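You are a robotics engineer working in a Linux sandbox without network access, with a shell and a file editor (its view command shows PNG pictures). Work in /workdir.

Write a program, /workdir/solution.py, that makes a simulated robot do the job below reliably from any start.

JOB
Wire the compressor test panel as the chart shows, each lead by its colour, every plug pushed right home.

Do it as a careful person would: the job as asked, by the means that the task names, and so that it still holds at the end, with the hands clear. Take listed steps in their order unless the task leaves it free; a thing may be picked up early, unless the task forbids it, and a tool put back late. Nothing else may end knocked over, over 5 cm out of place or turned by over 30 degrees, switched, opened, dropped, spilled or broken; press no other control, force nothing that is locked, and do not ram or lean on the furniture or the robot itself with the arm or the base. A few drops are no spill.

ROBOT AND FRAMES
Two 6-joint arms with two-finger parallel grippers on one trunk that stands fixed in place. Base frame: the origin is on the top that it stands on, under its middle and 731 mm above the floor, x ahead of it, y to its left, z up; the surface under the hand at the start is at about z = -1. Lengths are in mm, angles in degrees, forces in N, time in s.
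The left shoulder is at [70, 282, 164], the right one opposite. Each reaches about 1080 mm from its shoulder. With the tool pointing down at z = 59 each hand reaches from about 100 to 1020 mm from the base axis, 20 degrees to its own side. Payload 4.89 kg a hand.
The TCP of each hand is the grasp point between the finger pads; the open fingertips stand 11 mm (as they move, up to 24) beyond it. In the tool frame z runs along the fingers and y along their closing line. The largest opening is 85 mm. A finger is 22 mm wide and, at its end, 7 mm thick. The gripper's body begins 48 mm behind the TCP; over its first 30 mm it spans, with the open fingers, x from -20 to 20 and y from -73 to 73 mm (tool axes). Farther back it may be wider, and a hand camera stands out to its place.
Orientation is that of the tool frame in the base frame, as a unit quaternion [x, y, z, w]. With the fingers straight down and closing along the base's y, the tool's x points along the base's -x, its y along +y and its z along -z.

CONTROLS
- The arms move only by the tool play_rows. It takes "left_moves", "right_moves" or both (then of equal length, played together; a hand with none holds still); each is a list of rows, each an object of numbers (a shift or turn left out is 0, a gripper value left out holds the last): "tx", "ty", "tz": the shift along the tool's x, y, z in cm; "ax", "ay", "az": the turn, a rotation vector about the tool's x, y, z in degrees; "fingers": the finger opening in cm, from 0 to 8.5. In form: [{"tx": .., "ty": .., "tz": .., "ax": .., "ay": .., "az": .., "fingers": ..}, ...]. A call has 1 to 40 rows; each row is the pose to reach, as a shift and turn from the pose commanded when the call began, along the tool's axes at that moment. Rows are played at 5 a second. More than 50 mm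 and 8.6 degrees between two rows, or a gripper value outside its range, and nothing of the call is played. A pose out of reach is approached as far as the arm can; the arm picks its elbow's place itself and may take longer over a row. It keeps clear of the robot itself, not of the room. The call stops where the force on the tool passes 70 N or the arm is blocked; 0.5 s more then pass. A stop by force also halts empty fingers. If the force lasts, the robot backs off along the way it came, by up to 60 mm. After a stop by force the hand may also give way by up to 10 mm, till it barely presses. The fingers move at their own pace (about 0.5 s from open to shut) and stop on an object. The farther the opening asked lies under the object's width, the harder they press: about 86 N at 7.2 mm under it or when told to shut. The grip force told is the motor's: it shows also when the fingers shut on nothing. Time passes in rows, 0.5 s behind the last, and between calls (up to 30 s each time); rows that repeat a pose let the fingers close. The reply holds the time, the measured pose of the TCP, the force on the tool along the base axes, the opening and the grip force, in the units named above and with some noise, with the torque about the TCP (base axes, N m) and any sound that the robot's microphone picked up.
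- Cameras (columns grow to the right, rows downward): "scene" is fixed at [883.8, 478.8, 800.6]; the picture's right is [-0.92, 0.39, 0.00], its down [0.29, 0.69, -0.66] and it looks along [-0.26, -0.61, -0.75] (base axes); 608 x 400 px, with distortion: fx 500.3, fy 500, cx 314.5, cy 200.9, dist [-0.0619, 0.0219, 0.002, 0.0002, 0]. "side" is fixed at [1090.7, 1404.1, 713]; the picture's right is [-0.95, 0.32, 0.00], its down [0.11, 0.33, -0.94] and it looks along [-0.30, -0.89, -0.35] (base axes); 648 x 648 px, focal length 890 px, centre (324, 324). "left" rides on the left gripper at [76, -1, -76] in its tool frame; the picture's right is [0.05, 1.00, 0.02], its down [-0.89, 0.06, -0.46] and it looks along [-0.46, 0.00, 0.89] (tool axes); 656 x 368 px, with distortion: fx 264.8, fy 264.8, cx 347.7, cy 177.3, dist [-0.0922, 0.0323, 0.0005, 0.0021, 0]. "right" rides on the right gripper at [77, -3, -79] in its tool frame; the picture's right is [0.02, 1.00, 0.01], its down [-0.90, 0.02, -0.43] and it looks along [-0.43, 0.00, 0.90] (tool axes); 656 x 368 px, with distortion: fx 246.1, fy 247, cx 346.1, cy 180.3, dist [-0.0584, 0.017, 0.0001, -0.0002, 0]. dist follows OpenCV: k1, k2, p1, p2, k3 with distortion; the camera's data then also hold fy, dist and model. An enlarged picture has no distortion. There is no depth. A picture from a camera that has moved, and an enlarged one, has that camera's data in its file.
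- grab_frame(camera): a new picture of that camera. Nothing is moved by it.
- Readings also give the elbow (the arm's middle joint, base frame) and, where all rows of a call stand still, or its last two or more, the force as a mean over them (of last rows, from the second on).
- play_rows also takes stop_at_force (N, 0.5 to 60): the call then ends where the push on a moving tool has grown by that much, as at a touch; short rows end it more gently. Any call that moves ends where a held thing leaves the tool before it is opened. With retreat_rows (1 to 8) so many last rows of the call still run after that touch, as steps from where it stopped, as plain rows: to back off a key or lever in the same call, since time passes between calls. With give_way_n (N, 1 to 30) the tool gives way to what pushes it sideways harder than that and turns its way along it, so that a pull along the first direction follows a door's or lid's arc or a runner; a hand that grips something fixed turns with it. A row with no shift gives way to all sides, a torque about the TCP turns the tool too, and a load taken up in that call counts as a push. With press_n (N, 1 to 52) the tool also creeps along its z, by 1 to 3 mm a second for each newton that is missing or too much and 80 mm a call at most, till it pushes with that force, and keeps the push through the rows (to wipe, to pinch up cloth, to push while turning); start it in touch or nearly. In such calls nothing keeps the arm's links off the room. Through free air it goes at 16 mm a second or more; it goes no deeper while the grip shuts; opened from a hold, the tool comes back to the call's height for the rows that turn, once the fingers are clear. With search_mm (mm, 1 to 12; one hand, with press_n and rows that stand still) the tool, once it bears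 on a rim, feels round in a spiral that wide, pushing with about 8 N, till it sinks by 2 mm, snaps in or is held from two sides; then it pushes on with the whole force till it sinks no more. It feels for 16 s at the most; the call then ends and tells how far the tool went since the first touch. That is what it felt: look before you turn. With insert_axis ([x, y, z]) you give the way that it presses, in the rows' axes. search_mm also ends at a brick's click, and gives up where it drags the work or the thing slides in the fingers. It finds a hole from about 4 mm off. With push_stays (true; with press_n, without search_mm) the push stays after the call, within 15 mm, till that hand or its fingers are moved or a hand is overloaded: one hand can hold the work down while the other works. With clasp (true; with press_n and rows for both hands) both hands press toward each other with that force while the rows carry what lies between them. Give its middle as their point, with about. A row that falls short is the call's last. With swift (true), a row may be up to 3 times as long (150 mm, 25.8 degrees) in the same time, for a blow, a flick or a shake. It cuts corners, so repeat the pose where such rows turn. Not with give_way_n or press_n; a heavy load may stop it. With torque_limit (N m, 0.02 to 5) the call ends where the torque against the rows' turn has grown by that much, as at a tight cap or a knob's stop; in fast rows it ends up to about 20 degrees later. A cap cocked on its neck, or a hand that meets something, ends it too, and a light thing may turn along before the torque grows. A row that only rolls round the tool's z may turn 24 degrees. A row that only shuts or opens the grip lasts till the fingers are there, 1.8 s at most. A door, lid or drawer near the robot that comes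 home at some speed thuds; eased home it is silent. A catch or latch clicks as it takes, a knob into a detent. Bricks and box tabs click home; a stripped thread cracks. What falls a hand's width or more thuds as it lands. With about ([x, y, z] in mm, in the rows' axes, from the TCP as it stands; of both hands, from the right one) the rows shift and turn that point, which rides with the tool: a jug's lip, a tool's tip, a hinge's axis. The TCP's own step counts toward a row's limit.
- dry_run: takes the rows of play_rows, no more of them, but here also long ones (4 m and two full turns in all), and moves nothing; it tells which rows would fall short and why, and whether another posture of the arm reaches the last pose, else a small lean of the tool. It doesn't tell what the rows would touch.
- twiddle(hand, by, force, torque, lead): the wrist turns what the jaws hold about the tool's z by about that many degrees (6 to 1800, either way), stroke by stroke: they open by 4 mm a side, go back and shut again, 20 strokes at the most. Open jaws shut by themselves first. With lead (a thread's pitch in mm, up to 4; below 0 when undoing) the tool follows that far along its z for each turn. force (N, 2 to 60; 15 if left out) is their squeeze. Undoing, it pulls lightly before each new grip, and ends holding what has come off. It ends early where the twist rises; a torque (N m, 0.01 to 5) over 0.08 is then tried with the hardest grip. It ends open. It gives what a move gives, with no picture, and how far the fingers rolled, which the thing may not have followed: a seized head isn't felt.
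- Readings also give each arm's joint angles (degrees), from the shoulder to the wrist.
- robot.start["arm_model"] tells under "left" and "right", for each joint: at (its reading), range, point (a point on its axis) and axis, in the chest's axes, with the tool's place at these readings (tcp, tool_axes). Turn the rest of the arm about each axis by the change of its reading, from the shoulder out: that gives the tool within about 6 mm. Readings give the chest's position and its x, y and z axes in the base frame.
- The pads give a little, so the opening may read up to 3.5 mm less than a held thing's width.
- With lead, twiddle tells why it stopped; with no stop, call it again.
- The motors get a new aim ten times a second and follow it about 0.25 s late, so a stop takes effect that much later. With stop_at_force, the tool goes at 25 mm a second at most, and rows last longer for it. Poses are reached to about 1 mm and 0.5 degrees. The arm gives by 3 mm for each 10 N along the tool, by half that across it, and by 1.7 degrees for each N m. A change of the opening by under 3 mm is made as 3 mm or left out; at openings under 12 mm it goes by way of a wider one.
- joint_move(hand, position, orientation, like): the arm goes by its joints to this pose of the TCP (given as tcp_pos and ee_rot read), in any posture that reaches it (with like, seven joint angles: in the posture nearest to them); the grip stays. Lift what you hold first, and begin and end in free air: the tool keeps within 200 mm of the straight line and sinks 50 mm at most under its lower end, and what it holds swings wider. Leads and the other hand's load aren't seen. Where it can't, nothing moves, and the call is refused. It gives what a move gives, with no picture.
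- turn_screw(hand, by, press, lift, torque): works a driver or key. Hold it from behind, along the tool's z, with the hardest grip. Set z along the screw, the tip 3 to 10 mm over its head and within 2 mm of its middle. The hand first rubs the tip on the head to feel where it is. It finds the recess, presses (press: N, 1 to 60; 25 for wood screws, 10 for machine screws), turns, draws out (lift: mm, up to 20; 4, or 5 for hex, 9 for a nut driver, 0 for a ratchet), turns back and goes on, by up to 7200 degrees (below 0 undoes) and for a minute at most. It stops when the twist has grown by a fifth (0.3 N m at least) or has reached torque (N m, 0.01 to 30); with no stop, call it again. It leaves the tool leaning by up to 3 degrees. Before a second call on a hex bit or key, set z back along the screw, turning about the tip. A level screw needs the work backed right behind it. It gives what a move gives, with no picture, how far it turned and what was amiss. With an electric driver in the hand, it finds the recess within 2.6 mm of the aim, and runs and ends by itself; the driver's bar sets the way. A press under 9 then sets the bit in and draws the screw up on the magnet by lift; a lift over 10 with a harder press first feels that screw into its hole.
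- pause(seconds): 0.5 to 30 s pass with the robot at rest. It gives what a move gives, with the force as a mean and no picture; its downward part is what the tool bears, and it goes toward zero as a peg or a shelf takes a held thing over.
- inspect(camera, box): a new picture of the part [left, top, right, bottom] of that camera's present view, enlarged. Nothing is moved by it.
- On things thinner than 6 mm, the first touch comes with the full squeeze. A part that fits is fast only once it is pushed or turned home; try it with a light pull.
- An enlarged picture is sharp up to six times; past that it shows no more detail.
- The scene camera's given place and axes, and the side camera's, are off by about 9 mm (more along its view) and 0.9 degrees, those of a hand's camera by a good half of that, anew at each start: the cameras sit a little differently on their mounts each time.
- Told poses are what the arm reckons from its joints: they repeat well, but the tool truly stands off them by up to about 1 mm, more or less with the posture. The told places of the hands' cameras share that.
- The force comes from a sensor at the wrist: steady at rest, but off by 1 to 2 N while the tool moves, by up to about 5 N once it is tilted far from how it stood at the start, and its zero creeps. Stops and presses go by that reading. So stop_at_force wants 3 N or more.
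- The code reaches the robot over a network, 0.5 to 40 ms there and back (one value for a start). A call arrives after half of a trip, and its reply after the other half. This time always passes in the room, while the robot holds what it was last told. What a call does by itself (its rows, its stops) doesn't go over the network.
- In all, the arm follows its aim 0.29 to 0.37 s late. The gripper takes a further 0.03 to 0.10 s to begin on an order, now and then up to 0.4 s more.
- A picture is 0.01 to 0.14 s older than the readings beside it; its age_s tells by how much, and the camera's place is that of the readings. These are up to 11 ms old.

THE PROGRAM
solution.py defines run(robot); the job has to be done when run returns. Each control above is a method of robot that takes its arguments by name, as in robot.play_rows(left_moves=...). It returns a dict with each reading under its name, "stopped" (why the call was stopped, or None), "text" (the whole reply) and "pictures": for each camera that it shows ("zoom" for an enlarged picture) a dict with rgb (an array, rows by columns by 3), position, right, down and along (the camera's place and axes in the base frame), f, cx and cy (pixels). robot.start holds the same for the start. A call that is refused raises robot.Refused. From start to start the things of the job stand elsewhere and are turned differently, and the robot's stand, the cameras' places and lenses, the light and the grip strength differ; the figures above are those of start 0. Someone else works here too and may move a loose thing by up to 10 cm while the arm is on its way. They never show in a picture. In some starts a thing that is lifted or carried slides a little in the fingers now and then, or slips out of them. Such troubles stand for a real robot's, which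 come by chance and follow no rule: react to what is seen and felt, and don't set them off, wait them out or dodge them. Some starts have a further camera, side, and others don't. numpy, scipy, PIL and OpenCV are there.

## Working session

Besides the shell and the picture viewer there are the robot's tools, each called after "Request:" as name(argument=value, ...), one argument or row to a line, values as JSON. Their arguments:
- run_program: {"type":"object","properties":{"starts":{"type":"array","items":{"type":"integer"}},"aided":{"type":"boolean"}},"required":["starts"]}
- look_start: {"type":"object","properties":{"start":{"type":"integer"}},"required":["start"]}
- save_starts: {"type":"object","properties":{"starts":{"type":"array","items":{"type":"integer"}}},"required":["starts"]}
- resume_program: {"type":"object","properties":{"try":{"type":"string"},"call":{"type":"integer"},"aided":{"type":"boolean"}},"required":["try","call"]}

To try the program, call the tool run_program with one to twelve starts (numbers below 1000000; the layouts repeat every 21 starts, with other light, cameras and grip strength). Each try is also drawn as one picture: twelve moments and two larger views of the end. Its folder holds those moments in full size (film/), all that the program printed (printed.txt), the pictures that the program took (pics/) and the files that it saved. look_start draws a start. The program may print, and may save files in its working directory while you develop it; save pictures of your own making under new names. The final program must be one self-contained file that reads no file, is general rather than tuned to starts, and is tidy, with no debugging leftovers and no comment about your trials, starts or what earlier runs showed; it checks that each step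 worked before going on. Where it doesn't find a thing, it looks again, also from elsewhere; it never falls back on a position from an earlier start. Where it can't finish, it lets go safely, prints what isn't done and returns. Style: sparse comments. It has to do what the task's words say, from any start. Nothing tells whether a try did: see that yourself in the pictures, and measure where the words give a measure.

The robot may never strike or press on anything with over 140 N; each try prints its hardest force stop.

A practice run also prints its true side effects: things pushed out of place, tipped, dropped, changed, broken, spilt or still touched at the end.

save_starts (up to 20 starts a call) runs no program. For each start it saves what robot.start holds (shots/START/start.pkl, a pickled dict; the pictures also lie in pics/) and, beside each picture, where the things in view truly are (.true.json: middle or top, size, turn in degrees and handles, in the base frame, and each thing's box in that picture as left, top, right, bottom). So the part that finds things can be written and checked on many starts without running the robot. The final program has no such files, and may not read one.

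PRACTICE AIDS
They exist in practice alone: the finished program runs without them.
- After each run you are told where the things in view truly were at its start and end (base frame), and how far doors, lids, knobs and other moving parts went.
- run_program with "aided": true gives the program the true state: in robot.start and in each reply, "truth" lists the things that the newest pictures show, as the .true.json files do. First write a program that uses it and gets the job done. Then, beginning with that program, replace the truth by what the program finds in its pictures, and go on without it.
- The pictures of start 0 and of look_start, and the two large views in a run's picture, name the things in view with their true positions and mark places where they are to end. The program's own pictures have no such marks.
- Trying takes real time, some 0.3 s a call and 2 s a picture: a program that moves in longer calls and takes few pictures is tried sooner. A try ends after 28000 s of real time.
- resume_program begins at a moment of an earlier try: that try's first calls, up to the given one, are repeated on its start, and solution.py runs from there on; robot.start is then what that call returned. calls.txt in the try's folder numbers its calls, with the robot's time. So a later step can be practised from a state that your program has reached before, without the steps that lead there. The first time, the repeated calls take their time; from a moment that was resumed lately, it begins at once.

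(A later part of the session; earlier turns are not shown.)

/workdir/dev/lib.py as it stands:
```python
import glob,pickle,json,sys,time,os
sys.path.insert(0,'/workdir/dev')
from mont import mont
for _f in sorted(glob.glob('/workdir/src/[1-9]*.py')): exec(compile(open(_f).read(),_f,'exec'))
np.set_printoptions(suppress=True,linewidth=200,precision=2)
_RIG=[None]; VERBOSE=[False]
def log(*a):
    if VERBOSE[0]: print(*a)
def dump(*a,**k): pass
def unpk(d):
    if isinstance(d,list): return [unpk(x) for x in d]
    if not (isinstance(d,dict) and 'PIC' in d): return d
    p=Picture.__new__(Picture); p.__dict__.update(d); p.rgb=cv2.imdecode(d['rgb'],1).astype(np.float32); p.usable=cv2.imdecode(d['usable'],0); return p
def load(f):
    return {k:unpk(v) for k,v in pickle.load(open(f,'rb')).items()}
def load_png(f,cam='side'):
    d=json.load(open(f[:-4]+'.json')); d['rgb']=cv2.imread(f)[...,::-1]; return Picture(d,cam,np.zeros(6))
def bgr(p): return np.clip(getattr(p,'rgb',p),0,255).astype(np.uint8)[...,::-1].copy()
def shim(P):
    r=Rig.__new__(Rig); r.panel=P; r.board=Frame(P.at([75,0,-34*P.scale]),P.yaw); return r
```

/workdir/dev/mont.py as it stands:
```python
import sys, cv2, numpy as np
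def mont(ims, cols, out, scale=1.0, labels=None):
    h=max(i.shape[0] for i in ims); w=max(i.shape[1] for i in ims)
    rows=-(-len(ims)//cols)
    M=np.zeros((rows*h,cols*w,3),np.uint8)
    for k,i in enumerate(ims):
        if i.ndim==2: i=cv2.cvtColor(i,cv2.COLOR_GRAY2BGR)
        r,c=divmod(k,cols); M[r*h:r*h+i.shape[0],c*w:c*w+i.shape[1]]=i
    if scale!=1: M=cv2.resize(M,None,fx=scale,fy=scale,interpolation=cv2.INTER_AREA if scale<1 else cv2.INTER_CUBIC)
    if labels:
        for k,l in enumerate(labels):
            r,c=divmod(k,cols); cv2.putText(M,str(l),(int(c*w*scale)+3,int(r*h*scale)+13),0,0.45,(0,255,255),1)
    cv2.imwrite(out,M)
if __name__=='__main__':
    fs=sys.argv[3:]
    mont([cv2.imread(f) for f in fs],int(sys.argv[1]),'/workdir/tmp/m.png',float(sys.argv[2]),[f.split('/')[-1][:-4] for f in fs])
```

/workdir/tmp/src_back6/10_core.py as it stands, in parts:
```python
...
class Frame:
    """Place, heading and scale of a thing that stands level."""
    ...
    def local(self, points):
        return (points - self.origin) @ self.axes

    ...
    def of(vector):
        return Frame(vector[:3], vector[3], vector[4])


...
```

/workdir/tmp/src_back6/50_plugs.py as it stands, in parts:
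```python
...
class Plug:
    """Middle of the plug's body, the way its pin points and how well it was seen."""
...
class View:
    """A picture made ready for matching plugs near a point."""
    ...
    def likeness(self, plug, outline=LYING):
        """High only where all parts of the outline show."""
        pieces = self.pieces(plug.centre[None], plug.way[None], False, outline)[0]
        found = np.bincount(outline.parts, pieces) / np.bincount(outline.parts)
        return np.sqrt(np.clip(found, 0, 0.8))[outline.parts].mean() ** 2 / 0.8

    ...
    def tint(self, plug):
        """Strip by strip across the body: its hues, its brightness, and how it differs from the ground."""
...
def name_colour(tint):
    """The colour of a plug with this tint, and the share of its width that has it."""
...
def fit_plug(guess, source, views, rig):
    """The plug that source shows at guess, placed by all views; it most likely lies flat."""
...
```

```bash
cd /workdir && cat src/50_plugs.py; ls runs/041_start108/*.pkl | sed 's/.*\///' | tr '\n' ' '; grep -n '807.8\|877.9\|794.5' runs/041_start108/log.txt | cut -c1-100
```

```text
# ---------------------------------------------------------------- the plugs

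BODY, PIN, GIRTH, CORD = 22.5, 7.8, 10.0, 2.9
OPPONENT = np.array([[0.33, 0.34, 0.33], [1.1, -1.1, 0], [0.35, 0.35, -0.7]], np.float32)
HUES = {"red": (0.93, 0.37, 0.36), "yellow": (0.0, 1.0, 0.22), "blue": (-0.45, -0.9, 0.21)}


class Outline:
    """Mirrored strokes, as points along the plug's axis, across it and away from the eye."""

    def __init__(self, *strokes):
        strokes = [np.multiply(stroke, (1, side, 1)) for stroke in strokes for side in (-1, 1)]
        self.ends = np.concatenate([np.repeat(stroke, 2, 0)[1:-1] for stroke in strokes])
        self.parts = np.repeat(range(len(strokes)), [len(stroke) - 1 for stroke in strokes])

    def seen(self, project, eye, centres, ways, scale):
        """Middles and doubled directions of the pieces in a picture, for each plug."""
        sight = eye - centres
        across = unit(np.cross(ways, sight))
        behind = np.cross(ways, across) * np.sign(np.sum(ways * sight, -1, keepdims=True))
        ends = project(centres[:, None] + self.ends * scale @ np.stack([ways, across, behind], 1))
        x, y = unit(ends[:, 1::2] - ends[:, ::2]).transpose(2, 0, 1)
        return (ends[:, 1::2] + ends[:, ::2]) / 2, np.stack([x * x - y * y, 2 * x * y], -1)


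def arc(along, radius, angles):
    return [(along, radius * np.cos(a), radius * np.sin(a)) for a in np.radians(angles)]


def flank(start, end, pieces):
    return np.linspace((*start, 0), (*end, 0), pieces + 1)


PLUG_ENDS = (arc(18.95, 1.25, (90, 35)) + [(17.1, 2.1, 0)], flank((17.1, 2.1), (12.5, 2.1), 2),
             arc(11.25, 5.1, (62, 45, 22)), arc(-10.9, 4.8, (-20, -36, -48)), flank((-12, 3.2), (-17.8, 2.25), 3))
LYING = Outline(*PLUG_ENDS, flank((10.8, 5.1), (-10.4, 5.1), 8), flank((-18.5, CORD / 2), (-26, CORD / 2), 3))
PLUG_NOSE = (flank((11.25, 5.1), (7.5, 5.1), 2), arc(11.25, 5.1, (-20, -40, -58, -75, -90)),
             arc(11.25, 2.1, (-30, -90)))
HELD, SILHOUETTE = Outline(*PLUG_ENDS, *PLUG_NOSE), Outline(*PLUG_ENDS, PLUG_NOSE[0])
CABLE = Outline(flank((4, CORD / 2), (-4, CORD / 2), 4))


class Plug:
    """Middle of the plug's body, the way its pin points and how well it was seen."""

    def __init__(self, colour, centre, way, score=0.0):
        self.colour, self.centre, self.way, self.score = colour, centre, way, score

    def at(self, along):
        return self.centre + np.multiply.outer(along, self.way)


def sharp_edges(rgb, sigma):
    """Direction of sharp edges as a doubled angle, about 1 long; soft shadows count for little."""
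    fine = blur(cv2.transform(np.log(rgb + 30), OPPONENT), sigma)
    band = fine - 0.9 * blur(fine, 2.5 * sigma)
    gx, gy = (cv2.Sobel(band, -1, dx, 1 - dx, scale=sigma / 8) for dx in (1, 0))
    xx, yy, xy = (cv2.transform(a * b, np.ones((1, 3))) for a, b in ((gx, gx), (gy, gy), (gx, gy)))
    energy = xx + yy
    level = 0.6 * energy + 0.8 * blur(energy, 2.2 * sigma) + 5 * np.median(energy[::4, ::4]) + 2e-5
    return np.dstack([(yy - xx) / level, -2 * xy / level])


class View:
    """A picture made ready for matching plugs near a point."""

    def __init__(self, picture, point, scale):
        self.picture, self.scale, self.eye = picture, scale, picture.pose()[0]
        self.density = picture.focal[0] / norm(self.eye - point)
        self.sharp = sharp_edges(picture.rgb, max(0.8, 0.25 * self.density))
        self.soft = 1.5 * blur(self.sharp, 0.8 * self.density)
        self.busy = np.clip(4 * norm(self.soft) - 0.8, 0, 1)

    def pieces(self, centres, ways, soft=False, outline=LYING):
        pixels, directions = outline.seen(self.picture.project, self.eye, centres, ways, self.scale)
        found = cv2.remap(self.soft if soft else self.sharp, pixels.astype(np.float32), None, cv2.INTER_LINEAR)
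        return np.einsum("nki,nki->nk", found, directions)

    def likeness(self, plug, outline=LYING):
        """High only where all parts of the outline show."""
        pieces = self.pieces(plug.centre[None], plug.way[None], False, outline)[0]
        found = np.bincount(outline.parts, pieces) / np.bincount(outline.parts)
        return np.sqrt(np.clip(found, 0, 0.8))[outline.parts].mean() ** 2 / 0.8

    def shows(self, point):
        return self.picture.sample(point[None, None])[1].all()

    def search(self, middle, half, step=1.2, least=0.25):
        """Likely plugs that lie level within half of the middle."""
        size, rim = 2 * int((half + 36) / step) + 1, int(36 / step)
        rgb, seen = self.picture.sample(grid(middle, OUT * step / 2, ACROSS * step / 2, 2 * size, 2 * size),
                                        blur(self.picture.rgb, 0.2 * step * self.density))
        if seen.mean() < 0.1:
            return []
        edges = cv2.resize(blur(sharp_edges(rgb, 0.8) * seen[..., None], 0.8), (size, size),
                           interpolation=cv2.INTER_AREA)

        def flatten(points):
            rays = points - self.eye
            return ((self.eye - middle) + rays * (middle[2] - self.eye[2]) / rays[..., 2:])[..., :2] / step + rim

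        ways = turn(np.outer(np.arange(0, 360, 7.5), UP)) @ OUT
        scores = []
        for pixels, directions in zip(*LYING.seen(flatten, self.eye, middle + 0 * ways, ways, self.scale)):
            template = np.zeros((2 * rim + 1, 2 * rim + 1, 2), np.float32)
            np.add.at(template, tuple(np.clip(np.rint(pixels), 0, 2 * rim).astype(int).T[::-1]), directions)
            scores.append(cv2.matchTemplate(edges, template, cv2.TM_CCORR) / len(pixels))
        best = np.max(scores, 0)
        peaks = np.argwhere((best > least) & (best == cv2.dilate(best, np.ones((9, 9)))))
        return [Plug(None, middle + (np.array([u, v, 0]) - (size // 2 - rim) * (1 - UP)) * step,
                     ways[np.argmax([s[v, u] for s in scores])], best[v, u]) for v, u in peaks]

    def tint(self, plug):
        """Strip by strip across the body: its hues, its brightness, and how it differs from the ground."""
        across = unit(np.cross(plug.way, self.eye - plug.centre)) * self.scale
        body, ground = (np.log(self.picture.sample(points)[0] + 30) @ OPPONENT.T for points in
                        (grid(plug.centre, 0.9 * across, plug.way * self.scale, 11, 19),
                         grid(plug.centre, 3 * across, 3 * plug.way, 17, 21)))
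        body, ground = np.median(body, 0), np.median(ground, (0, 1))
        return np.c_[body[:, 1:] @ np.array(list(HUES.values())).T[:2], body[:, 0] - 0.5 * ground[0] - 2.8,
                     norm((body - ground) * [0.12, 1, 1])]


def name_colour(tint):
    """The colour of a plug with this tint, and the share of its width that has it."""
    hues, brightness, contrast = tint[:, :3], tint[:, 3], tint[:, 4]
    # Bright plugs keep their hue only at the rims; dark ones take on the hue of their neighbours.
    strength = np.sort(hues + 0.2 * np.minimum(brightness, 0)[:, None], 0)[-2:].mean(0)
    colour = list(HUES)[strength.argmax()]
    bright = np.clip(0.5 + 6 * brightness, 0, 1)
    if strength.max() > HUES[colour][2]:
        return colour, np.clip(hues[:, strength.argmax()] / HUES[colour][2] * 2.3 - 1, bright, 1).mean()
    if np.median(brightness) > 0:
        return "white", bright.mean()
    return "black", np.clip(contrast / 0.07 - 0.3, 0, 1).mean()


def judge(plug, views):
    """The plug with its colour and score, from the views that show it."""
    likeness = np.array([view.likeness(plug) for view in views])
    colour, filled = name_colour(np.average([view.tint(plug) for view in views], 0, likeness ** 4 + 1e-9))
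    score = (0.75 * likeness.max() + 0.25 * likeness.mean()) * min(0.3 + 0.8 * filled, 1)
    return Plug(colour, plug.centre, plug.way, score)


def agreement(views, centres, ways, soft=False, outline=LYING):
    return sum(np.maximum(view.pieces(centres, ways, soft, outline).mean(1), 0) ** 2 for view in views)


def climb(score, start, spread, rounds, count=160):
    """The values near start with the highest score, by sampling ever closer to the best."""
    random, best = np.random.default_rng(0), np.array(start, float)
    shape = np.diag(spread)
    for _ in range(rounds):
        trials = np.r_[[best], best + random.normal(size=(count, len(shape))) @ shape]
        scores = score(trials)
        order = np.argsort(-scores)
        shape = np.r_[0.35 * shape[-24:], (trials[order[:12]] - trials[order[:4]].mean(0)) / 3.5]
        best = trials[order[0]]
    return best, scores.max()


def lowered(rig, point):
    """Middle of a plug that lies on the ground under the point."""
    return np.r_[point[:2], rig.ground(point) + GIRTH / 2 * rig.panel.scale]


def lying_at(rig, x, y):
    return lowered(rig, rig.panel.at([x, y, 0]))


def fit_plug(guess, source, views, rig):
    """The plug that source shows at guess, placed by all views; it most likely lies flat."""
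    views = [view for view in views if view is source or view.shows(guess.centre)]
    ray = (source.eye - guess.centre) / (source.eye - guess.centre)[2]
    across = np.cross(UP, guess.way)
    rest = (lowered(rig, guess.centre) - guess.centre)[2]

    def plugs(v, facing):
        return (guess.centre + v[:, :3] @ [guess.way, across, ray],
                facing * unit(guess.way + v[:, 3:] @ [across, ray]))

    def score(v, soft=False, facing=1):
        doubt = ((v[:, 2] - rest) / 5) ** 2 + (v[:, 4] / 0.2) ** 2
        return agreement(views, *plugs(v, facing), soft) - 0.1 * doubt / (1 + doubt) - 0.0005 * doubt

    trials = np.array([(0, 0, rest + rise, 0, tilt) for rise in np.arange(-12, 44, 1.5)
                       for tilt in np.arange(-0.6, 0.61, 0.15)])
    rough, _ = climb(lambda v: score(v, True), trials[score(trials, True).argmax()], (1.2, 0.8, 1.5, 0.06, 0.1), 3)
    fits = [(*climb(lambda v: score(v, False, facing), rough, (0.6, 0.3, 0.7, 0.025, 0.06), 4), facing)
            for facing in (1, -1)]
    values, _, facing = max(fits, key=lambda fit: fit[1])
    centres, ways = plugs(values[None], facing)
    plug = judge(Plug(None, centres[0], ways[0]), views)
    sunk = rig.ground(plug.centre, -4) + GIRTH / 2 * rig.panel.scale - plug.centre[2]
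    plug.centre = plug.centre + ray * max(sunk - 1, 0)
    return plug


def overlap(a, b):
    along = np.linspace(-13, 13, 7)
    return norm(a.at(along)[:, None] - b.at(1.5 * along)).min() < 8


def find_plugs(views, rig, known):
    """Loose plugs in front of the panel, best seen first, leaving out the known ones."""
    guesses = [(guess, view) for view in views for x in (50, 190) for y in range(-380, 461, 140)
               for guess in view.search(lying_at(rig, x, y), 80)]
    for guess, view in guesses:
        guess.score *= 0.6 + name_colour(view.tint(guess))[1]
    plugs = []
    for guess, view in sorted(guesses, key=lambda pair: -pair[0].score):
        ray = unit(guess.centre - view.eye)
        hidden = panel_distance(guess.centre - np.outer(np.arange(0, 150, 8), ray), rig.panel).min() == 0
        if not hidden and len(plugs) < 30 and all(norm(np.cross(plug.centre - view.eye, ray)) > 4 + 14 * plug.score
                                                  for plug in plugs + known):
            plugs.append(fit_plug(guess, view, views, rig))
    kept = []
    for plug in sorted(plugs, key=lambda plug: -plug.score):
        if plug.score > 0.36 and not any(overlap(plug, other) for other in kept + known):
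            kept.append(plug)
    return kept


def close_plug(views, rig, plug):
    """The plug as close views show it, or None."""
    found = []
    for view, middle in zip(views, (lowered(rig, plug.centre), plug.centre)):
        guesses = sorted(view.search(middle, 25, 1.0), key=lambda guess: -guess.score)
        found += [fit_plug(guess, view, views, rig) for guess in [plug] + guesses[:3]]
    log('  close', [(p.colour, round(float(p.score), 2), int(norm(p.centre - plug.centre))) for p in found if p.score > 0.4])  #D
    return max((p for p in found if p.colour == plug.colour and p.score > 0.45), default=None,
               key=lambda p: p.score - norm((p.centre - plug.centre)[:2]) / 50)


def trace_cable(views, plug, scale):
    """Short pieces of the cable behind a plug, each described like a plug."""
    pieces, end, way = [], plug.at(-18 * scale), plug.way
    bends = np.array(list(itertools.product(np.arange(-0.6, 0.61, 0.05), np.arange(-0.3, 0.31, 0.1))))
    for _ in range(6):
        ways = unit(way + bends @ [np.cross(UP, way), UP])
        way = ways[np.argmax(agreement(views, end - 4.5 * ways, ways, False, CABLE) - bends ** 2 @ [0.6, 2])]
        pieces.append(Plug(plug.colour, end - 4.5 * way, unit(way * [1, 1, 0])))
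        end = end - 9 * way
    return pieces


def occupied(views, points):
    """Near 1 where every view that shows a point has an edge there."""
    samples = [view.picture.sample(points, view.busy) for view in views]
    least = np.min([np.where(seen, busy, np.inf) for busy, seen in samples], 0)
    return np.where(np.isfinite(least), least, 0)


def seated_plug(views, panel, socket):
    """What the views show of a plug in this socket, and the gap between its body and the face."""
    def plugs(v):
        ways = unit(np.c_[-np.ones(len(v)), v[:, 3:]])
        noses = v[:, :3] + ACROSS * SOCKET_Y[socket] * panel.scale
        return panel.at(noses - ways * BODY * panel.scale / 2), ways @ panel.axes.T

    def score(v):
        return agreement(views, *plugs(v)) - 0.01 * np.sum((v / (6, 0.7, 0.4, 0.06, 0.06)) ** 2, 1)

    trials = np.array([(gap, y, 0, 0, 0) for gap in np.arange(-1, 10, 0.4) for y in (-0.7, 0, 0.7)])
    views = [view for view in views if view.shows(plugs(trials)[0][0])] or views
    values, _ = climb(score, trials[score(trials).argmax()], (0.7, 0.4, 0.3, 0.03, 0.03), 4)
    centres, ways = plugs(values[None])
    return judge(Plug(None, centres[0], ways[0]), views), values[0]


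def held_plug(view, pose, held):
    """The plug between the fingers, in the tool's frame, as the hand's own camera sees it."""
    axes = tool_axes(pose)
    sight = unit((view.eye - pose[:3]) @ axes - held.centre)
    normal = np.cross(held.way, ACROSS)

    def plugs(v):
        return (held.centre + v[:, :3] @ [np.cross(ACROSS, sight), ACROSS, sight],
                unit(held.way + v[:, 3:] @ [ACROSS, normal]))

    def score(v, soft=False):
        centres, ways = plugs(v)
        doubt = np.sum((v / (8, 1.5, 4, 0.06, 0.5)) ** 2, 1)
        return agreement([view], pose[:3] + centres @ axes.T, ways @ axes.T, soft, HELD) - 0.02 * doubt

    trials = np.array([(x, y, 0, 0, tilt) for x in np.arange(-12, 12.1, 0.75) for y in np.arange(-1.8, 1.9, 0.6)
                       for tilt in np.arange(-0.6, 0.61, 0.1)])
    rough = score(trials, True)
    starts = {rough.argmax(), np.argmax(rough - trials[:, 4] ** 2 - (trials[:, 0] / 15) ** 2)}
    values, _ = max((climb(score, trials[k], (0.6, 0.4, 1.5, 0.02, 0.06), 7) for k in starts), key=lambda fit: fit[1])
    centres, ways = plugs(values[None])
    seen = Plug(None, pose[:3] + axes @ centres[0], axes @ ways[0])
    likeness = max(view.likeness(seen, outline) for outline in (HELD, SILHOUETTE))
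    unsure_depth = values[2] * 9 / (9 + values[2] ** 2 + values[0] ** 2)
    centre = centres[0] - unsure_depth * sight
    return Plug(held.colour, centre * [1, 0, 1], unit(ways[0] * [1, 0, 1]), likeness)
d001_setup.pkl d002_survey.pkl d003_survey.pkl d004_hover.pkl d005_survey.pkl d006_survey.pkl d007_survey.pkl d008_hover.pkl d009_survey.pkl d010_hover.pkl d011_held.pkl d012_survey.pkl d013_hover.pkl d014_held.pkl d015_survey.pkl d016_survey.pkl d017_survey.pkl d018_hover.pkl d019_held.pkl d020_survey.pkl d021_survey.pkl d022_survey.pkl d023_hover.pkl d024_held.pkl d025_survey.pkl d026_hover.pkl d027_held.pkl d028_survey.pkl d029_hover.pkl d030_held.pkl d031_survey.pkl d032_hover.pkl d033_held.pkl d034_survey.pkl d035_survey.pkl d036_survey.pkl d037_hover.pkl d038_held.pkl d039_survey.pkl d040_hover.pkl d041_held.pkl d042_survey.pkl d043_hover.pkl d044_survey.pkl d045_survey.pkl d046_survey.pkl d047_hover.pkl d048_held.pkl d049_held.pkl d050_held.pkl d051_held.pkl d052_survey.pkl d053_hover.pkl d054_survey.pkl d055_survey.pkl d056_survey.pkl d057_survey.pkl d058_survey.pkl d059_survey.pkl d060_survey.pkl d061_survey.pkl d062_survey.pkl d063_hover.pkl d064_survey.pkl d065_survey.pkl d066_survey.pkl d067_hover.pkl d068_survey.pkl d069_survey.pkl d070_survey.pkl d071_survey.pkl d072_survey.pkl d073_survey.pkl d074_survey.pkl d075_survey.pkl d076_survey.pkl d077_survey.pkl d078_survey.pkl d079_survey.pkl d080_survey.pkl d081_survey.pkl d082_survey.pkl d083_hover.pkl d084_survey.pkl d085_survey.pkl d086_survey.pkl d087_survey.pkl d088_survey.pkl d089_survey.pkl d090_survey.pkl d091_survey.pkl d092_survey.pkl 140:794.5 1955 loose bla0.66(97,-286,-43,-2)
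141:794.5 1955   grasp 162 black right 3 None -280.0 [  97 -286  -43] 0 plug 11.14 [  9   2 -15] 20.
142:807.8 1970   close [('black', 0.44, 2), ('black', 0.44, 2), ('black', 0.44, 2), ('black', 0.44, 
143:807.8 1970 FAILED a black plug is not where it was seen
148:877.9 2100   close [('black', 0.41, 25), ('black', 0.51, 28)]
149:877.9 2101   grasp 585 black right 3 None -280.0 [  14 -188    0] 8 plug 351.58 [12 -1  7] 20.57
```

```bash
cd /workdir/dev && cat show.py && python show.py 041_start108 2 1.0 043_hover 040_hover 042_survey:2,3
```

```text
from lib import *
# show.py run cols scale name:idx ...
run,cols,scale=sys.argv[1],int(sys.argv[2]),float(sys.argv[3])
ims=[];lab=[]
for a in sys.argv[4:]:
    n,_,i=a.partition(':')
    for f in sorted(glob.glob(f'/workdir/runs/{run}/d*{n}*.pkl')):
        d=load(f)
        for k,v in enumerate(d['views']):
            if i=='' or str(k) in i.split(','):
                im=bgr(v); im=cv2.resize(im,(656,int(im.shape[0]*656/im.shape[1])),interpolation=cv2.INTER_AREA)[:400]
                ims.append(im); lab.append(os.path.basename(f)[:-4]+' '+v.camera)
print(len(ims), v.size)
mont(ims,cols,'/workdir/tmp/m.png',scale,lab)
6 [656 373]
```

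View /workdir/tmp/m.png

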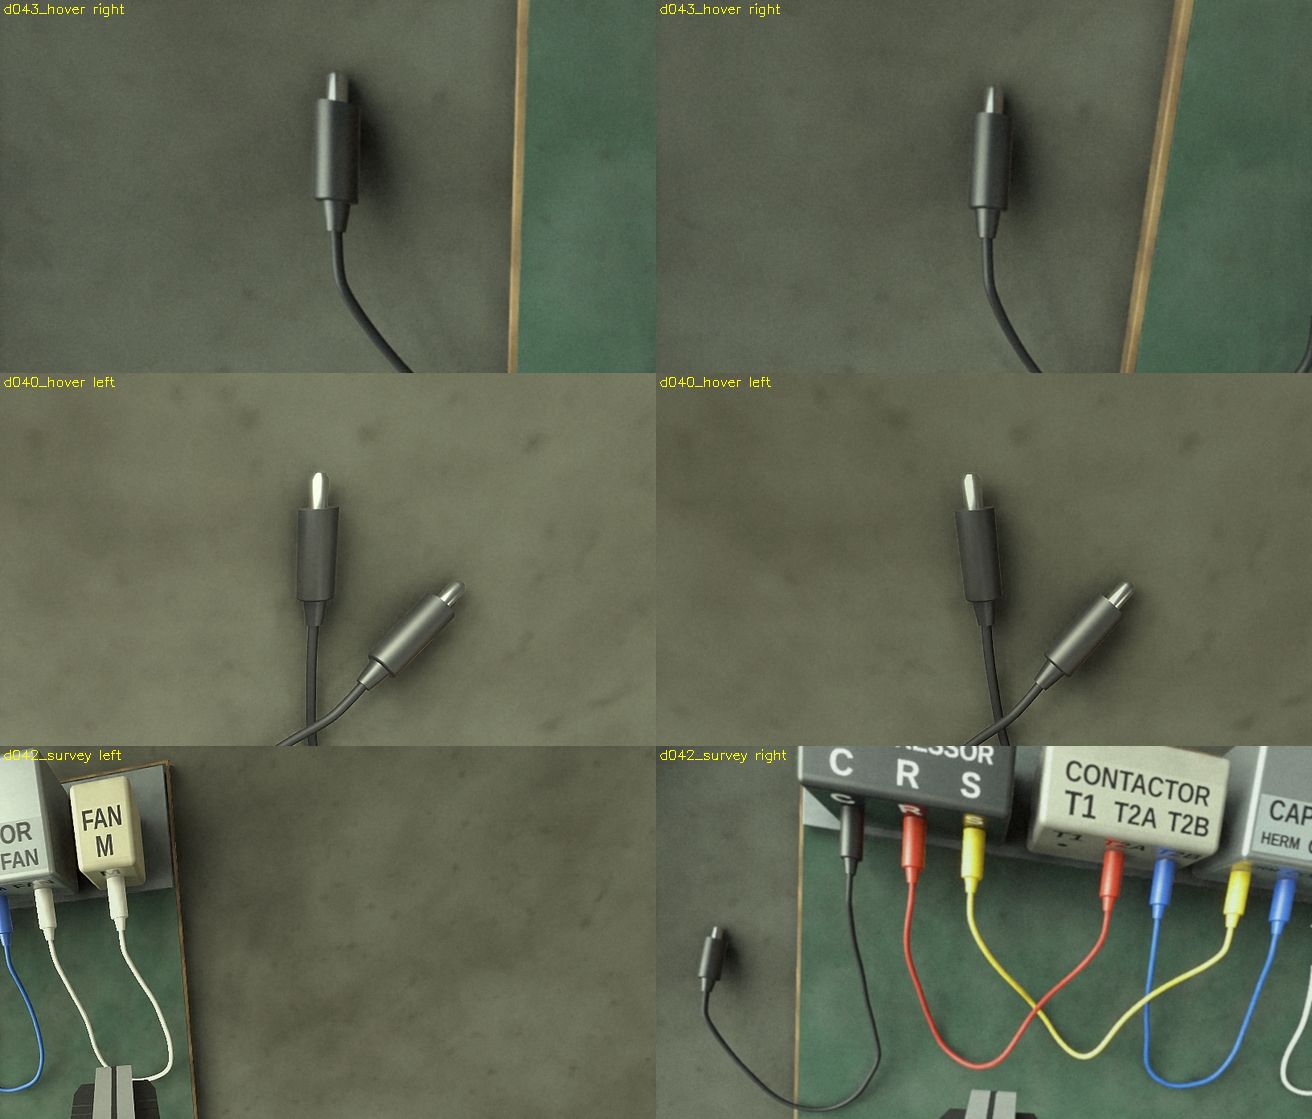

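```bash
cd /workdir/dev && cat ../src/05_debug.txt && cat > t_black.py <<'EOF'
from lib import *
import lib
# t_black.py run dumps : parts of the score of the plug in hover dumps
run=sys.argv[1]
for n in sys.argv[2:]:
    for f in sorted(glob.glob(f'/workdir/runs/{run}/d{n}*hover.pkl')):
        d=load(f); print(f[-30:], d.keys())
        P=Frame.of(d['panel']); rig=shim(P)
        print(d['plug'])
EOF
python t_black.py 041_start108 043; cat t_tint.py | head -40
```

```text
import pickle, time
_T0 = time.time(); _RIG = [None]; _N = [0]
np.set_printoptions(suppress=True, precision=2, linewidth=200)
def log(*a):
    with open('log.txt', 'a') as f:
        print(_RIG[0] and _RIG[0].state['time'], round(time.time() - _T0), *[round(float(x), 2) if isinstance(x, (float, np.floating)) else x for x in a], file=f)
def _pk(p):
    if isinstance(p, Picture):
        return dict({k: v for k, v in vars(p).items() if k in ('camera', 'fix', 'told_eye', 'told_axes', 'focal', 'centre', 'dist', 'size', 'truth', 'tool')}, PIC=1, rgb=cv2.imencode('.png', p.rgb.astype(np.uint8), [cv2.IMWRITE_PNG_COMPRESSION, 1])[1], usable=cv2.imencode('.png', p.usable)[1])
    if isinstance(p, (list, tuple)): return [_pk(x) for x in p]
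    if isinstance(p, Plug): return dict(vars(p))
    return p
def dump(name, **k):
    _N[0] += 1; r = _RIG[0]
    k = {a: _pk(b) for a, b in k.items()}
    k.setdefault('panel', r.panel.vector()); k.setdefault('chart', r.chart.vector()); k['aim'] = dict(r.aim); k['time'] = r.state['time']; k['measured'] = {h: r.measured(h) for h in HANDS}
    pickle.dump(k, open('d%03d_%s.pkl' % (_N[0], name), 'wb'))
ns/041_start108/d043_hover.pkl dict_keys(['views', 'plug', 'panel', 'chart', 'aim', 'time', 'measured'])
{'colour': 'black', 'centre': array([ 627.76, -283.15,    4.82]), 'way': array([-0.95, -0.17, -0.26]), 'score': np.float64(0.6644975783898245)}
from t_det import *
def one(f):
    d=load(f); P=Frame.of(d['panel']); out=[]
    T=truths(d['views'])
    if not T: return []
    if 'plug' in d: d['mids']=[d['plug']['centre']]*2; T=[q for q in T if norm(q.centre-d['mids'][0])<45]
    if 'mids' not in d: d['mids']=[P.at([80,0,-34])+ACROSS*(v.told_eye[1]-P.origin[1]) for v in d['views']]
    vs=[View(v,m,P.scale) for v,m in zip(d['views'],d['mids'])]
    for q in T:
        us=[v for v in vs if v.shows(q.centre)]
        if not us: continue
        p=fit_plug(q,us[0],us,shim(P))
        L=np.array([v.likeness(p) for v in us])
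        if L.max()<0.42 or norm(p.centre-q.centre)>4: continue
        out.append((f.split('/')[-2]+'/'+f.split('/')[-1][:8],q.colour,P.local(q.centre),L,[v.tint(p) for v in us]))
    return out
if __name__=='__main__':
    fs=[f for a in sys.argv[1:] for f in sorted(glob.glob(f'/workdir/runs/{a}*survey.pkl'))[::2]+sorted(glob.glob(f'/workdir/runs/{a}*hover.pkl'))]
    R=[x for r in Pool(2).imap(one,fs) for x in r]
    pickle.dump(R,open('/workdir/tmp/tints.pkl','wb'))
```

```bash
cd /workdir && cat src/40_rig.py
```

```text
# ----------------------------------------------------------------- motion

def stepped(start, waypoints, stride=45.0, spin=7.5):
    """Poses, or pairs of them, from start through the waypoints, no more than a row apart."""
    poses = []
    for a, b in zip([start, *waypoints], waypoints):
        size = max(norm((b - a)[..., :3]).max() / stride, norm((b - a)[..., 3:]).max() / spin)
        for count in itertools.count(max(1, int(np.ceil(size)))):
            leg = np.linspace(a, b, count + 1)
            axes = tool_axes(leg)
            if np.sum(axes[1:] * axes[:-1], (-1, -2)).min() > 1 + 2 * np.cos(np.radians(8.3)):
                break
        poses.append(leg[1:])
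    return np.concatenate(poses)


def padded(poses, total):
    return np.asarray(poses)[np.minimum(np.arange(total), len(poses) - 1)]


def steadied(start, rows):
    """The rows averaged over one swing of a hanging lead, so that it doesn't begin to swing."""
    weights = (0.7, 1, 1, 1, 1, 0.7)
    rows = padded([start] * 5 + list(rows), len(rows) + 10)
    return np.array([np.average(rows[k:k + 6], 0, weights) for k in range(len(rows) - 5)])


def crowding(gap, least):
    return np.where(gap > least, np.maximum(40 - gap, 0) ** 2 / 10 + np.maximum(14 - gap, 0) ** 2, np.inf)


class Rig:
    """The robot, its cameras and the things that its arms must keep off."""

    def __init__(self, robot):
        self.robot, self.state = robot, robot.start
        self.arms = {hand: Arm(hand, robot.start) for hand in HANDS}
        self.fix = {camera: np.zeros(6) for camera in robot.start["pictures"]}
        self.first = {camera: Picture(data, camera, self.fix[camera])
                      for camera, data in robot.start["pictures"].items()}
        self.fixed_cameras = [camera for camera in self.first if camera not in HANDS]
        self.aim = {hand: self.measured(hand) for hand in HANDS}
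        self.mount = {}
        for hand in HANDS:
            axes, picture = tool_axes(self.aim[hand]), self.first[hand]
            self.mount[hand] = ((picture.told_eye - self.aim[hand][:3]) @ axes, axes.T @ picture.told_axes)
        self.panel = self.chart = self.board = None
        self.sounds, self.cramped = [], False
        _RIG[0] = self  #D

    def unwound(self, hand, poses):
        """The poses with their yaw counted the way the wrist can turn."""
        result = np.array(poses, float).reshape(-1, 6)
        roll = self.arms[hand].posture(result)[3]
        result[:, 3] = roll + wrap(result[:, 3] - roll)
        return result.reshape(np.shape(poses))

    def measured(self, hand):
        axes = Rotation.from_quat(self.state[hand + "_ee_rot"]).as_matrix()
        return self.unwound(hand, pose_of(self.state[hand + "_tcp_pos"], axes))

    def force(self, hand):
        return np.array(self.state[hand + "_ft_force"], float)

    def opening(self, hand):
        return self.state[hand + "_gripper_width"]

    def place_work(self, panel):
        """Note where the panel stands at first, and with it the board under it."""
        self.panel = panel
        self.board = Frame(panel.at([BOARD_MIDDLE, 0, PANEL_FOOT * panel.scale]), panel.yaw)

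    def off_board(self, points):
        """How far outside the board's rim the points are, seen from above."""
        return (np.abs(self.board.local(points)[..., :2]) - BOARD_HALF).max(-1)

    def ground(self, points, margin=0):
        """Height of the board, or of the table beside it, under the points."""
        return self.board.origin[2] - BOARD_THICKNESS * (self.off_board(points) > margin)

    def margins(self, hand, poses):
        """Clearance of the arm from the things round it, and a mark far below 0 where it is out of reach."""
        balls, radii, reachable, roll = self.arms[hand].posture(np.atleast_2d(poses))
        gap = np.minimum(chart_distance(balls, self.chart), mast_distance(balls)) - radii
        height = balls[..., 2] - self.panel.drawn(UP * PANEL_FOOT)[2]
        near = 4 * (np.min([panel_distance(balls, self.panel), bin_distance(balls, self.board), height], 0) - radii)
        near[:, -len(FINGER_BALLS):] = np.inf
        return np.minimum(gap, near).min(1), np.where(reachable & (np.abs(roll) < 170), 500.0, -500.0)

    def room(self, hand, poses):
        return np.minimum(*self.margins(hand, poses))

    def apart(self, hand, poses, other_poses):
        """Clearance between the arms, pose by pose."""
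        a, ra = self.arms[hand].posture(np.atleast_2d(poses))[:2]
        b, rb = self.arms[OTHER[hand]].posture(np.atleast_2d(other_poses))[:2]
        squared = (np.sum(a * a, 2)[:, :, None] + np.sum(b * b, 2)[:, None]
                   - 2 * a @ b.transpose(0, 2, 1))
        return (np.sqrt(np.maximum(squared, 0)) - ra[:, None] - rb).min((1, 2))

    def choose(self, hand, poses, costs, others=(), least=6.0, least_apart=12.0, bound=np.inf, rise=0):
        """Index and cost of the cheapest pose with room, also to rise; the index is None if none is under bound."""
        poses, best = np.array(poses), (None, bound)
        for batch in np.array_split(np.argsort(costs), len(poses) // 150 + 1):
            if costs[batch[0]] >= best[1]:
                break
            room = np.min([self.room(hand, raised(poses[batch], height)) for height in {0, rise}], 0)
            totals = costs[batch] + crowding(room, least)
            for other in others:
                batch, totals = batch[totals < best[1]], totals[totals < best[1]]
                if len(batch):
                    totals += crowding(self.apart(hand, poses[batch], other), least_apart)
            if np.any(totals < best[1]):
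                best = (batch[totals.argmin()], totals.min())
        return best

    def play(self, rows, fingers=None, **options):
        """Play one pose a row for each hand; returns why it stopped, or None."""
        count = max(len(poses) for poses in rows.values())
        rows = {hand: padded(poses, count) for hand, poses in rows.items()}
        swing = max(norm(poses[:, 3:] - self.aim[hand][3:]).max() for hand, poses in rows.items())
        chunk = 40 if swing < 150 else 20
        for first in range(0, count, chunk):
            moves = {}
            for hand, poses in rows.items():
                part, axes = poses[first:first + chunk], tool_axes(self.aim[hand])
                values = np.c_[(part[:, :3] - self.aim[hand][:3]) @ axes / 10,
                               rotvec(axes.T @ tool_axes(part))]
                if hand in (fingers or {}):
                    values = np.c_[values, np.broadcast_to(fingers[hand], count)[first:first + chunk] / 10]
                moves[hand + "_moves"] = [dict(zip(("tx", "ty", "tz", "ax", "ay", "az", "fingers"), row))
                                          for row in values.round(4).tolist()]
            self.state = self.robot.play_rows(**moves, **options)
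            self.sounds += [line for line in self.state["text"].splitlines() if line.startswith("heard")]
            self.cramped |= any(words in self.state["text"] for words in ("the other arm", "leant on"))
            stopped = self.state["stopped"]
            odd = [l for l in self.state["text"].splitlines() if not l.startswith(('time', 'left_', 'right_', 'chest', 'left joints', 'right joints', 'truth', 'stops so far'))]  #D
            if odd: log('  ::', *[l[:260] for l in odd])  #D
            for hand, poses in rows.items():
                self.track(hand, poses[first:first + chunk][-1], stopped or "press_n" in options)
            if stopped:
                return stopped
        return None

    def track(self, hand, asked, cut_short):
        measured = self.measured(hand)
        off = measured - asked
        strayed = norm(self.force(hand)) < 3.5 and (norm(off[:3]) > 1.5 or norm(off[3:]) > 0.9)
        self.aim[hand] = measured if cut_short or strayed else asked

    def settle(self, hand):
        """Count further moves from where the hand has come to rest in free air."""
        self.aim[hand] = self.measured(hand)

    def move(self, hand, *waypoints, fingers=None, stride=45.0, rest=0, **options):
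        """Move one hand straight through the waypoints."""
        poses = stepped(self.aim[hand], self.unwound(hand, waypoints), stride)
        return self.play({hand: padded(poses, len(poses) + rest)},
                         None if fingers is None else {hand: fingers}, **options)

    def slide(self, ways, stride):
        """Move both hands straight through their waypoints, in step."""
        start = np.array([self.aim[hand] for hand in HANDS])
        goals = np.stack([self.unwound(hand, ways[hand]) for hand in HANDS], 1)
        return self.play(dict(zip(HANDS, stepped(start, goals, stride).swapaxes(0, 1))))

    def clearances(self, pairs):
        left, right = pairs[:, 0], pairs[:, 1]
        return np.min([*self.margins("left", left), *self.margins("right", right), self.apart("left", left, right)], 1)

    def find_way(self, start, goal, freedom):
        """Pairs of poses that lead both arms from start to goal, searched from both ends."""
        needed = np.minimum([15, 0, 15, 0, 20], self.clearances(np.array([start, goal])) - 3)

        def free(a, b):
            return np.all(self.clearances(stepped(a, [b], 30)) >= needed)

        if free(start, goal):
            return [goal]
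        trees, random = ([[start]], [[goal]]), np.random.default_rng(0)
        aside = np.array([(380, SIDE[hand] * 560, self.panel.origin[2] + 325, 0, 0, 0) for hand in HANDS])
        for attempt in range(2000):
            own, others = trees[attempt % 2], trees[1 - attempt % 2]
            path = own[int(len(own) * random.random() ** 3)]
            step = random.normal(size=(2, 6)) * [60, 60, 50, 25, 12, 12] * freedom * min(0.5 + attempt / 100, 1.3)
            pull = (aside - path[-1]) * freedom ** 2 if attempt > 60 and attempt % 3 == 0 else others[0][0] - path[-1]
            via = path[-1] + step + pull * random.random((2, 6)) ** 2
            via[:, 2] = np.maximum(via[:, 2], np.minimum(start[:, 2], goal[:, 2]) + 20 * freedom[:, 0])
            via = np.where(random.random((2, 1)) < 0.25, path[-1], via)
            if free(path[-1], via):
                own.append(path + [via])
                nearest = min(others, key=lambda other: norm(other[-1] - via).sum())
                for other in (others[0], nearest):
                    if free(via, other[-1]):
                        if attempt > 100: log('  attempts', attempt)  #D
                        return (own[-1] + other[::-1])[::-1 if attempt % 2 else 1][1:]
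        raise Failed("no free way for the arms")

    def travel(self, ways, fingers=None, rest=1, carrying=None, steady=False, **options):
        """Move the hands through free air, from waypoint to waypoint together."""
        count = max(len(way) for way in ways.values())
        goals = np.stack([padded(self.unwound(hand, ways.get(hand, [self.aim[hand]])), count)
                          for hand in HANDS], 1)
        freedom = np.array([[0.3 if hand == carrying else 1.0] for hand in HANDS])
        way = [np.array([self.aim[hand] for hand in HANDS])]
        for goal in goals:
            way += self.find_way(way[-1], goal, freedom)
        rows = stepped(way[0], way[1:])
        if steady:
            rows = steadied(way[0], rows)
        if len(way) > count + 1 or self.clearances(rows).min() < 3: log('  way', len(way) - 1 - count, len(rows), self.clearances(rows))  #D
        return self.play(dict(zip(HANDS, padded(rows, len(rows) + rest).swapaxes(0, 1))), fingers, **options)

    def camera_poses(self, hand, eyes, targets, yaws):
        """Tool poses that put the hand's camera at eyes, with targets seen above the fingers."""
        offset, mount = self.mount[hand]
        level = turn(np.outer(yaws, UP)) @ DOWN
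        sight, wanted = level @ mount @ unit(np.array([0, -0.15, 1.0])), unit(targets - eyes)
        angles = np.degrees(np.arccos(np.clip(np.sum(sight * wanted, 1), -1, 1)))
        axes = turn(unit(np.cross(sight, wanted)) * angles[:, None]) @ level
        return pose_of(eyes - axes @ offset, axes)

    def shoot(self, camera, points=None):
        """A new picture, enlarged to the points if they are given and in view."""
        box = None if points is None else self.box_round(camera, np.array(points))
        reply = self.robot.inspect(camera=camera, box=box) if box else self.robot.grab_frame(camera=camera)
        picture = Picture(reply["pictures"]["zoom" if box else camera], camera, self.fix[camera])
        picture.truth = reply.get('truth')  #D
        if camera in HANDS:
            self.mask_fingers(picture)
        return picture

    def box_round(self, camera, points):
        lens = self.first[camera]
        eye, axes = lens.told_eye, lens.told_axes
        if camera in HANDS:
            pose = self.measured(camera)
            offset, mount = self.mount[camera]
            axes = tool_axes(pose) @ mount
            eye = pose[:3] + tool_axes(pose) @ offset + axes @ self.fix[camera][:3]
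        pixels = np.clip(lens.lens((points - eye) @ axes), 0, lens.size)
        low, high = pixels.min(0), pixels.max(0)
        if np.any(high - low < 4):
            return None
        half = lens.size * np.clip(np.max((high - low) / lens.size), 1 / 6, 1) / 2
        middle = np.clip((low + high) / 2, half, lens.size - half)
        return [int(v) for v in (*(middle - half), *(middle + half))]

    def mask_fingers(self, picture):
        pose, inner = self.measured(picture.camera), self.opening(picture.camera) / 2 - 4
        tip = FINGERTIP + 4 - 13 * (self.opening(picture.camera) / 85) ** 3
        for side in (-1, 1):
            for outline in ([(inner, tip), (inner + 24, tip), (inner + 24, -20), (inner, -20)],
                            [(inner - 5, -8), (inner + 30, -8), (85, -50), (0, -50)]):
                corners = np.array([(x, side * y, z) for x in (-17, 17) for y, z in outline])
                pixels = picture.project(pose[:3] + corners @ tool_axes(pose).T)
                cv2.fillConvexPoly(picture.usable, cv2.convexHull(pixels.astype(np.int32)), 0)
```

```bash
cd /workdir/dev && cp -r ../src ../tmp/src_back7 && cat > t_black.py <<'EOF'
from lib import *
from multiprocessing import Pool
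# t_black.py 'glob' : parts of the score of black plugs in hover dumps
def one(f):
    raw=pickle.load(open(f,'rb'))
    if raw['plug']['colour']!='black': return None
    d=load(f); P=Frame.of(d['panel']); rig=shim(P); plug=Plug(**d['plug'])
    vs=[View(v,plug.centre,P.scale) for v in d['views']]
    p=max((fit_plug(plug,v,vs,rig) for v in vs),key=lambda p:p.score)
    L=np.array([v.likeness(p) for v in vs]); t=np.average([v.tint(p) for v in vs],0,L**4+1e-9)
    return '%s surv %.2f close %.2f L %s %s %.2f at %s'%(f[14:-10],plug.score,p.score,L,*name_colour(t),P.local(p.centre).astype(int))
if __name__=='__main__':
    fs=[f for a in sys.argv[1:] for f in sorted(glob.glob(f'/workdir/runs/{a}/d*hover.pkl'))]
    for r in Pool(2).imap(one,fs):
        if r: print(r,flush=True)
EOF
python t_black.py '041*' '039*' | sort -k5,5n | head -50
```

```text
041_start108/d083 surv 0.39 close 0.02 L [0.01 0.05] black 0.23 at [   4 -199  -34]
041_start108/d047 surv 0.45 close 0.08 L [0.09 0.01] black 0.82 at [   4 -208  -36]
041_start108/d053 surv 0.67 close 0.26 L [0.36 0.33] black 0.53 at [  25 -274  -48]
041_start108/d063 surv 0.42 close 0.34 L [0.36 0.49] black 0.53 at [  26 -276  -46]
041_start108/d067 surv 0.41 close 0.38 L [0.11 0.42] black 1.00 at [ 39 198 -23]
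041_start108/d043 surv 0.66 close 0.44 L [0.53 0.5 ] black 0.68 at [  98 -287  -45]
041_start106/d008 surv 0.55 close 0.50 L [0.17 0.55] black 1.00 at [ 63  78 -34]
041_start106/d022 surv 0.55 close 0.55 L [0.16 0.61] black 1.00 at [ 53 114 -36]
041_start104/d021 surv 0.63 close 0.56 L [0.56 0.46] black 1.00 at [136  17 -36]
041_start104/d018 surv 0.68 close 0.60 L [0.51 0.61] black 1.00 at [ 55  74 -35]
041_start106/d040 surv 0.52 close 0.62 L [0.68 0.21] black 1.00 at [ 54 113 -34]
041_start108/d004 surv 0.55 close 0.62 L [0.6  0.61] black 1.00 at [ 94  72 -37]
039_start100/d016 surv 0.57 close 0.63 L [0.64 0.55] black 1.00 at [103  49 -32]
041_start108/d040 surv 0.55 close 0.64 L [0.79 0.7 ] black 0.65 at [ 82 412 -49]
039_start111/d022 surv 0.65 close 0.65 L [0.71 0.63] black 0.79 at [ 145 -274  -48]
039_start115/d013 surv 0.60 close 0.65 L [0.65 0.65] black 1.00 at [ 32  69 -32]
041_start110/d023 surv 0.48 close 0.66 L [0.47 0.68] black 1.00 at [ 41  55 -35]
041_start119/d034 surv 0.69 close 0.66 L [0.66 0.63] black 1.00 at [  90 -198  -34]
041_start122/d016 surv 0.75 close 0.67 L [0.68 0.63] black 1.00 at [101  57 -29]
041_start120/d016 surv 0.68 close 0.68 L [0.61 0.7 ] black 1.00 at [121  23 -37]
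039_start115/d016 surv 0.66 close 0.69 L [0.71 0.56] black 1.00 at [106  56 -33]
039_start102/d035 surv 0.59 close 0.70 L [0.71 0.64] black 1.00 at [  84 -212  -35]
039_start114/d013 surv 0.71 close 0.70 L [0.7  0.67] black 1.00 at [ 30  90 -36]
039_start114/d016 surv 0.69 close 0.70 L [0.72 0.57] black 1.00 at [ 91  33 -36]
039_start117/d018 surv 0.59 close 0.70 L [0.71 0.65] black 1.00 at [104  46 -32]
039_start102/d003 surv 0.65 close 0.71 L [0.71 0.7 ] black 1.00 at [ 78  73 -33]
039_start112/d013 surv 0.75 close 0.71 L [0.62 0.72] black 1.00 at [101  62 -31]
041_start110/d026 surv 0.65 close 0.71 L [0.69 0.69] black 1.00 at [109  32 -36]
041_start119/d003 surv 0.64 close 0.71 L [0.64 0.72] black 1.00 at [ 84  79 -34]
039_start103/d016 surv 0.67 close 0.72 L [0.59 0.73] black 1.00 at [104  60 -32]
039_start117/d015 surv 0.76 close 0.72 L [0.73 0.64] black 1.00 at [ 86  48 -32]
039_start20/d021 surv 0.67 close 0.72 L [0.71 0.72] black 1.00 at [ 87 138 -36]
041_start120/d019 surv 0.76 close 0.72 L [0.71 0.52] black 1.00 at [ 88  30 -37]
041_start122/d013 surv 0.76 close 0.72 L [0.73 0.68] black 1.00 at [105  84 -30]
039_start20/d024 surv 0.70 close 0.74 L [0.74 0.74] black 1.00 at [ 96  34 -35]
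041_start116/d014 surv 0.72 close 0.74 L [0.74 0.73] black 1.00 at [109  56 -32]
039_start103/d013 surv 0.67 close 0.75 L [0.75 0.71] black 1.00 at [ 93  55 -31]
039_start109/d013 surv 0.81 close 0.75 L [0.75 0.73] black 1.00 at [ 76  50 -33]
041_start107/d031 surv 0.70 close 0.75 L [0.61 0.86] black 0.74 at [ 79 462 -42]
041_start120/d013 surv 0.76 close 0.75 L [0.76 0.64] black 1.00 at [ 72  56 -36]
041_start123/d034 surv 0.71 close 0.75 L [0.8  0.74] black 0.82 at [  81 -295  -44]
039_start105/d016 surv 0.65 close 0.76 L [0.77 0.59] black 1.00 at [133  41 -35]
041_start113/d003 surv 0.58 close 0.76 L [0.76 0.76] black 1.00 at [ 85  53 -32]
041_start116/d011 surv 0.62 close 0.76 L [0.76 0.71] black 1.00 at [102  89 -32]
041_start107/d034 surv 0.65 close 0.77 L [0.78 0.71] black 1.00 at [  98 -192  -31]
041_start123/d037 surv 0.57 close 0.77 L [0.76 0.77] black 1.00 at [  94 -209  -34]
039_start111/d019 surv 0.72 close 0.78 L [0.72 0.81] black 0.84 at [  80 -291  -46]
041_start118/d014 surv 0.66 close 0.78 L [0.67 0.8 ] black 1.00 at [106  62 -33]
039_start101/d013 surv 0.69 close 0.79 L [0.75 0.8 ] black 1.00 at [105  82 -31]
041_start113/d031 surv 0.66 close 0.79 L [0.79 0.77] black 0.91 at [  90 -289  -41]
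```

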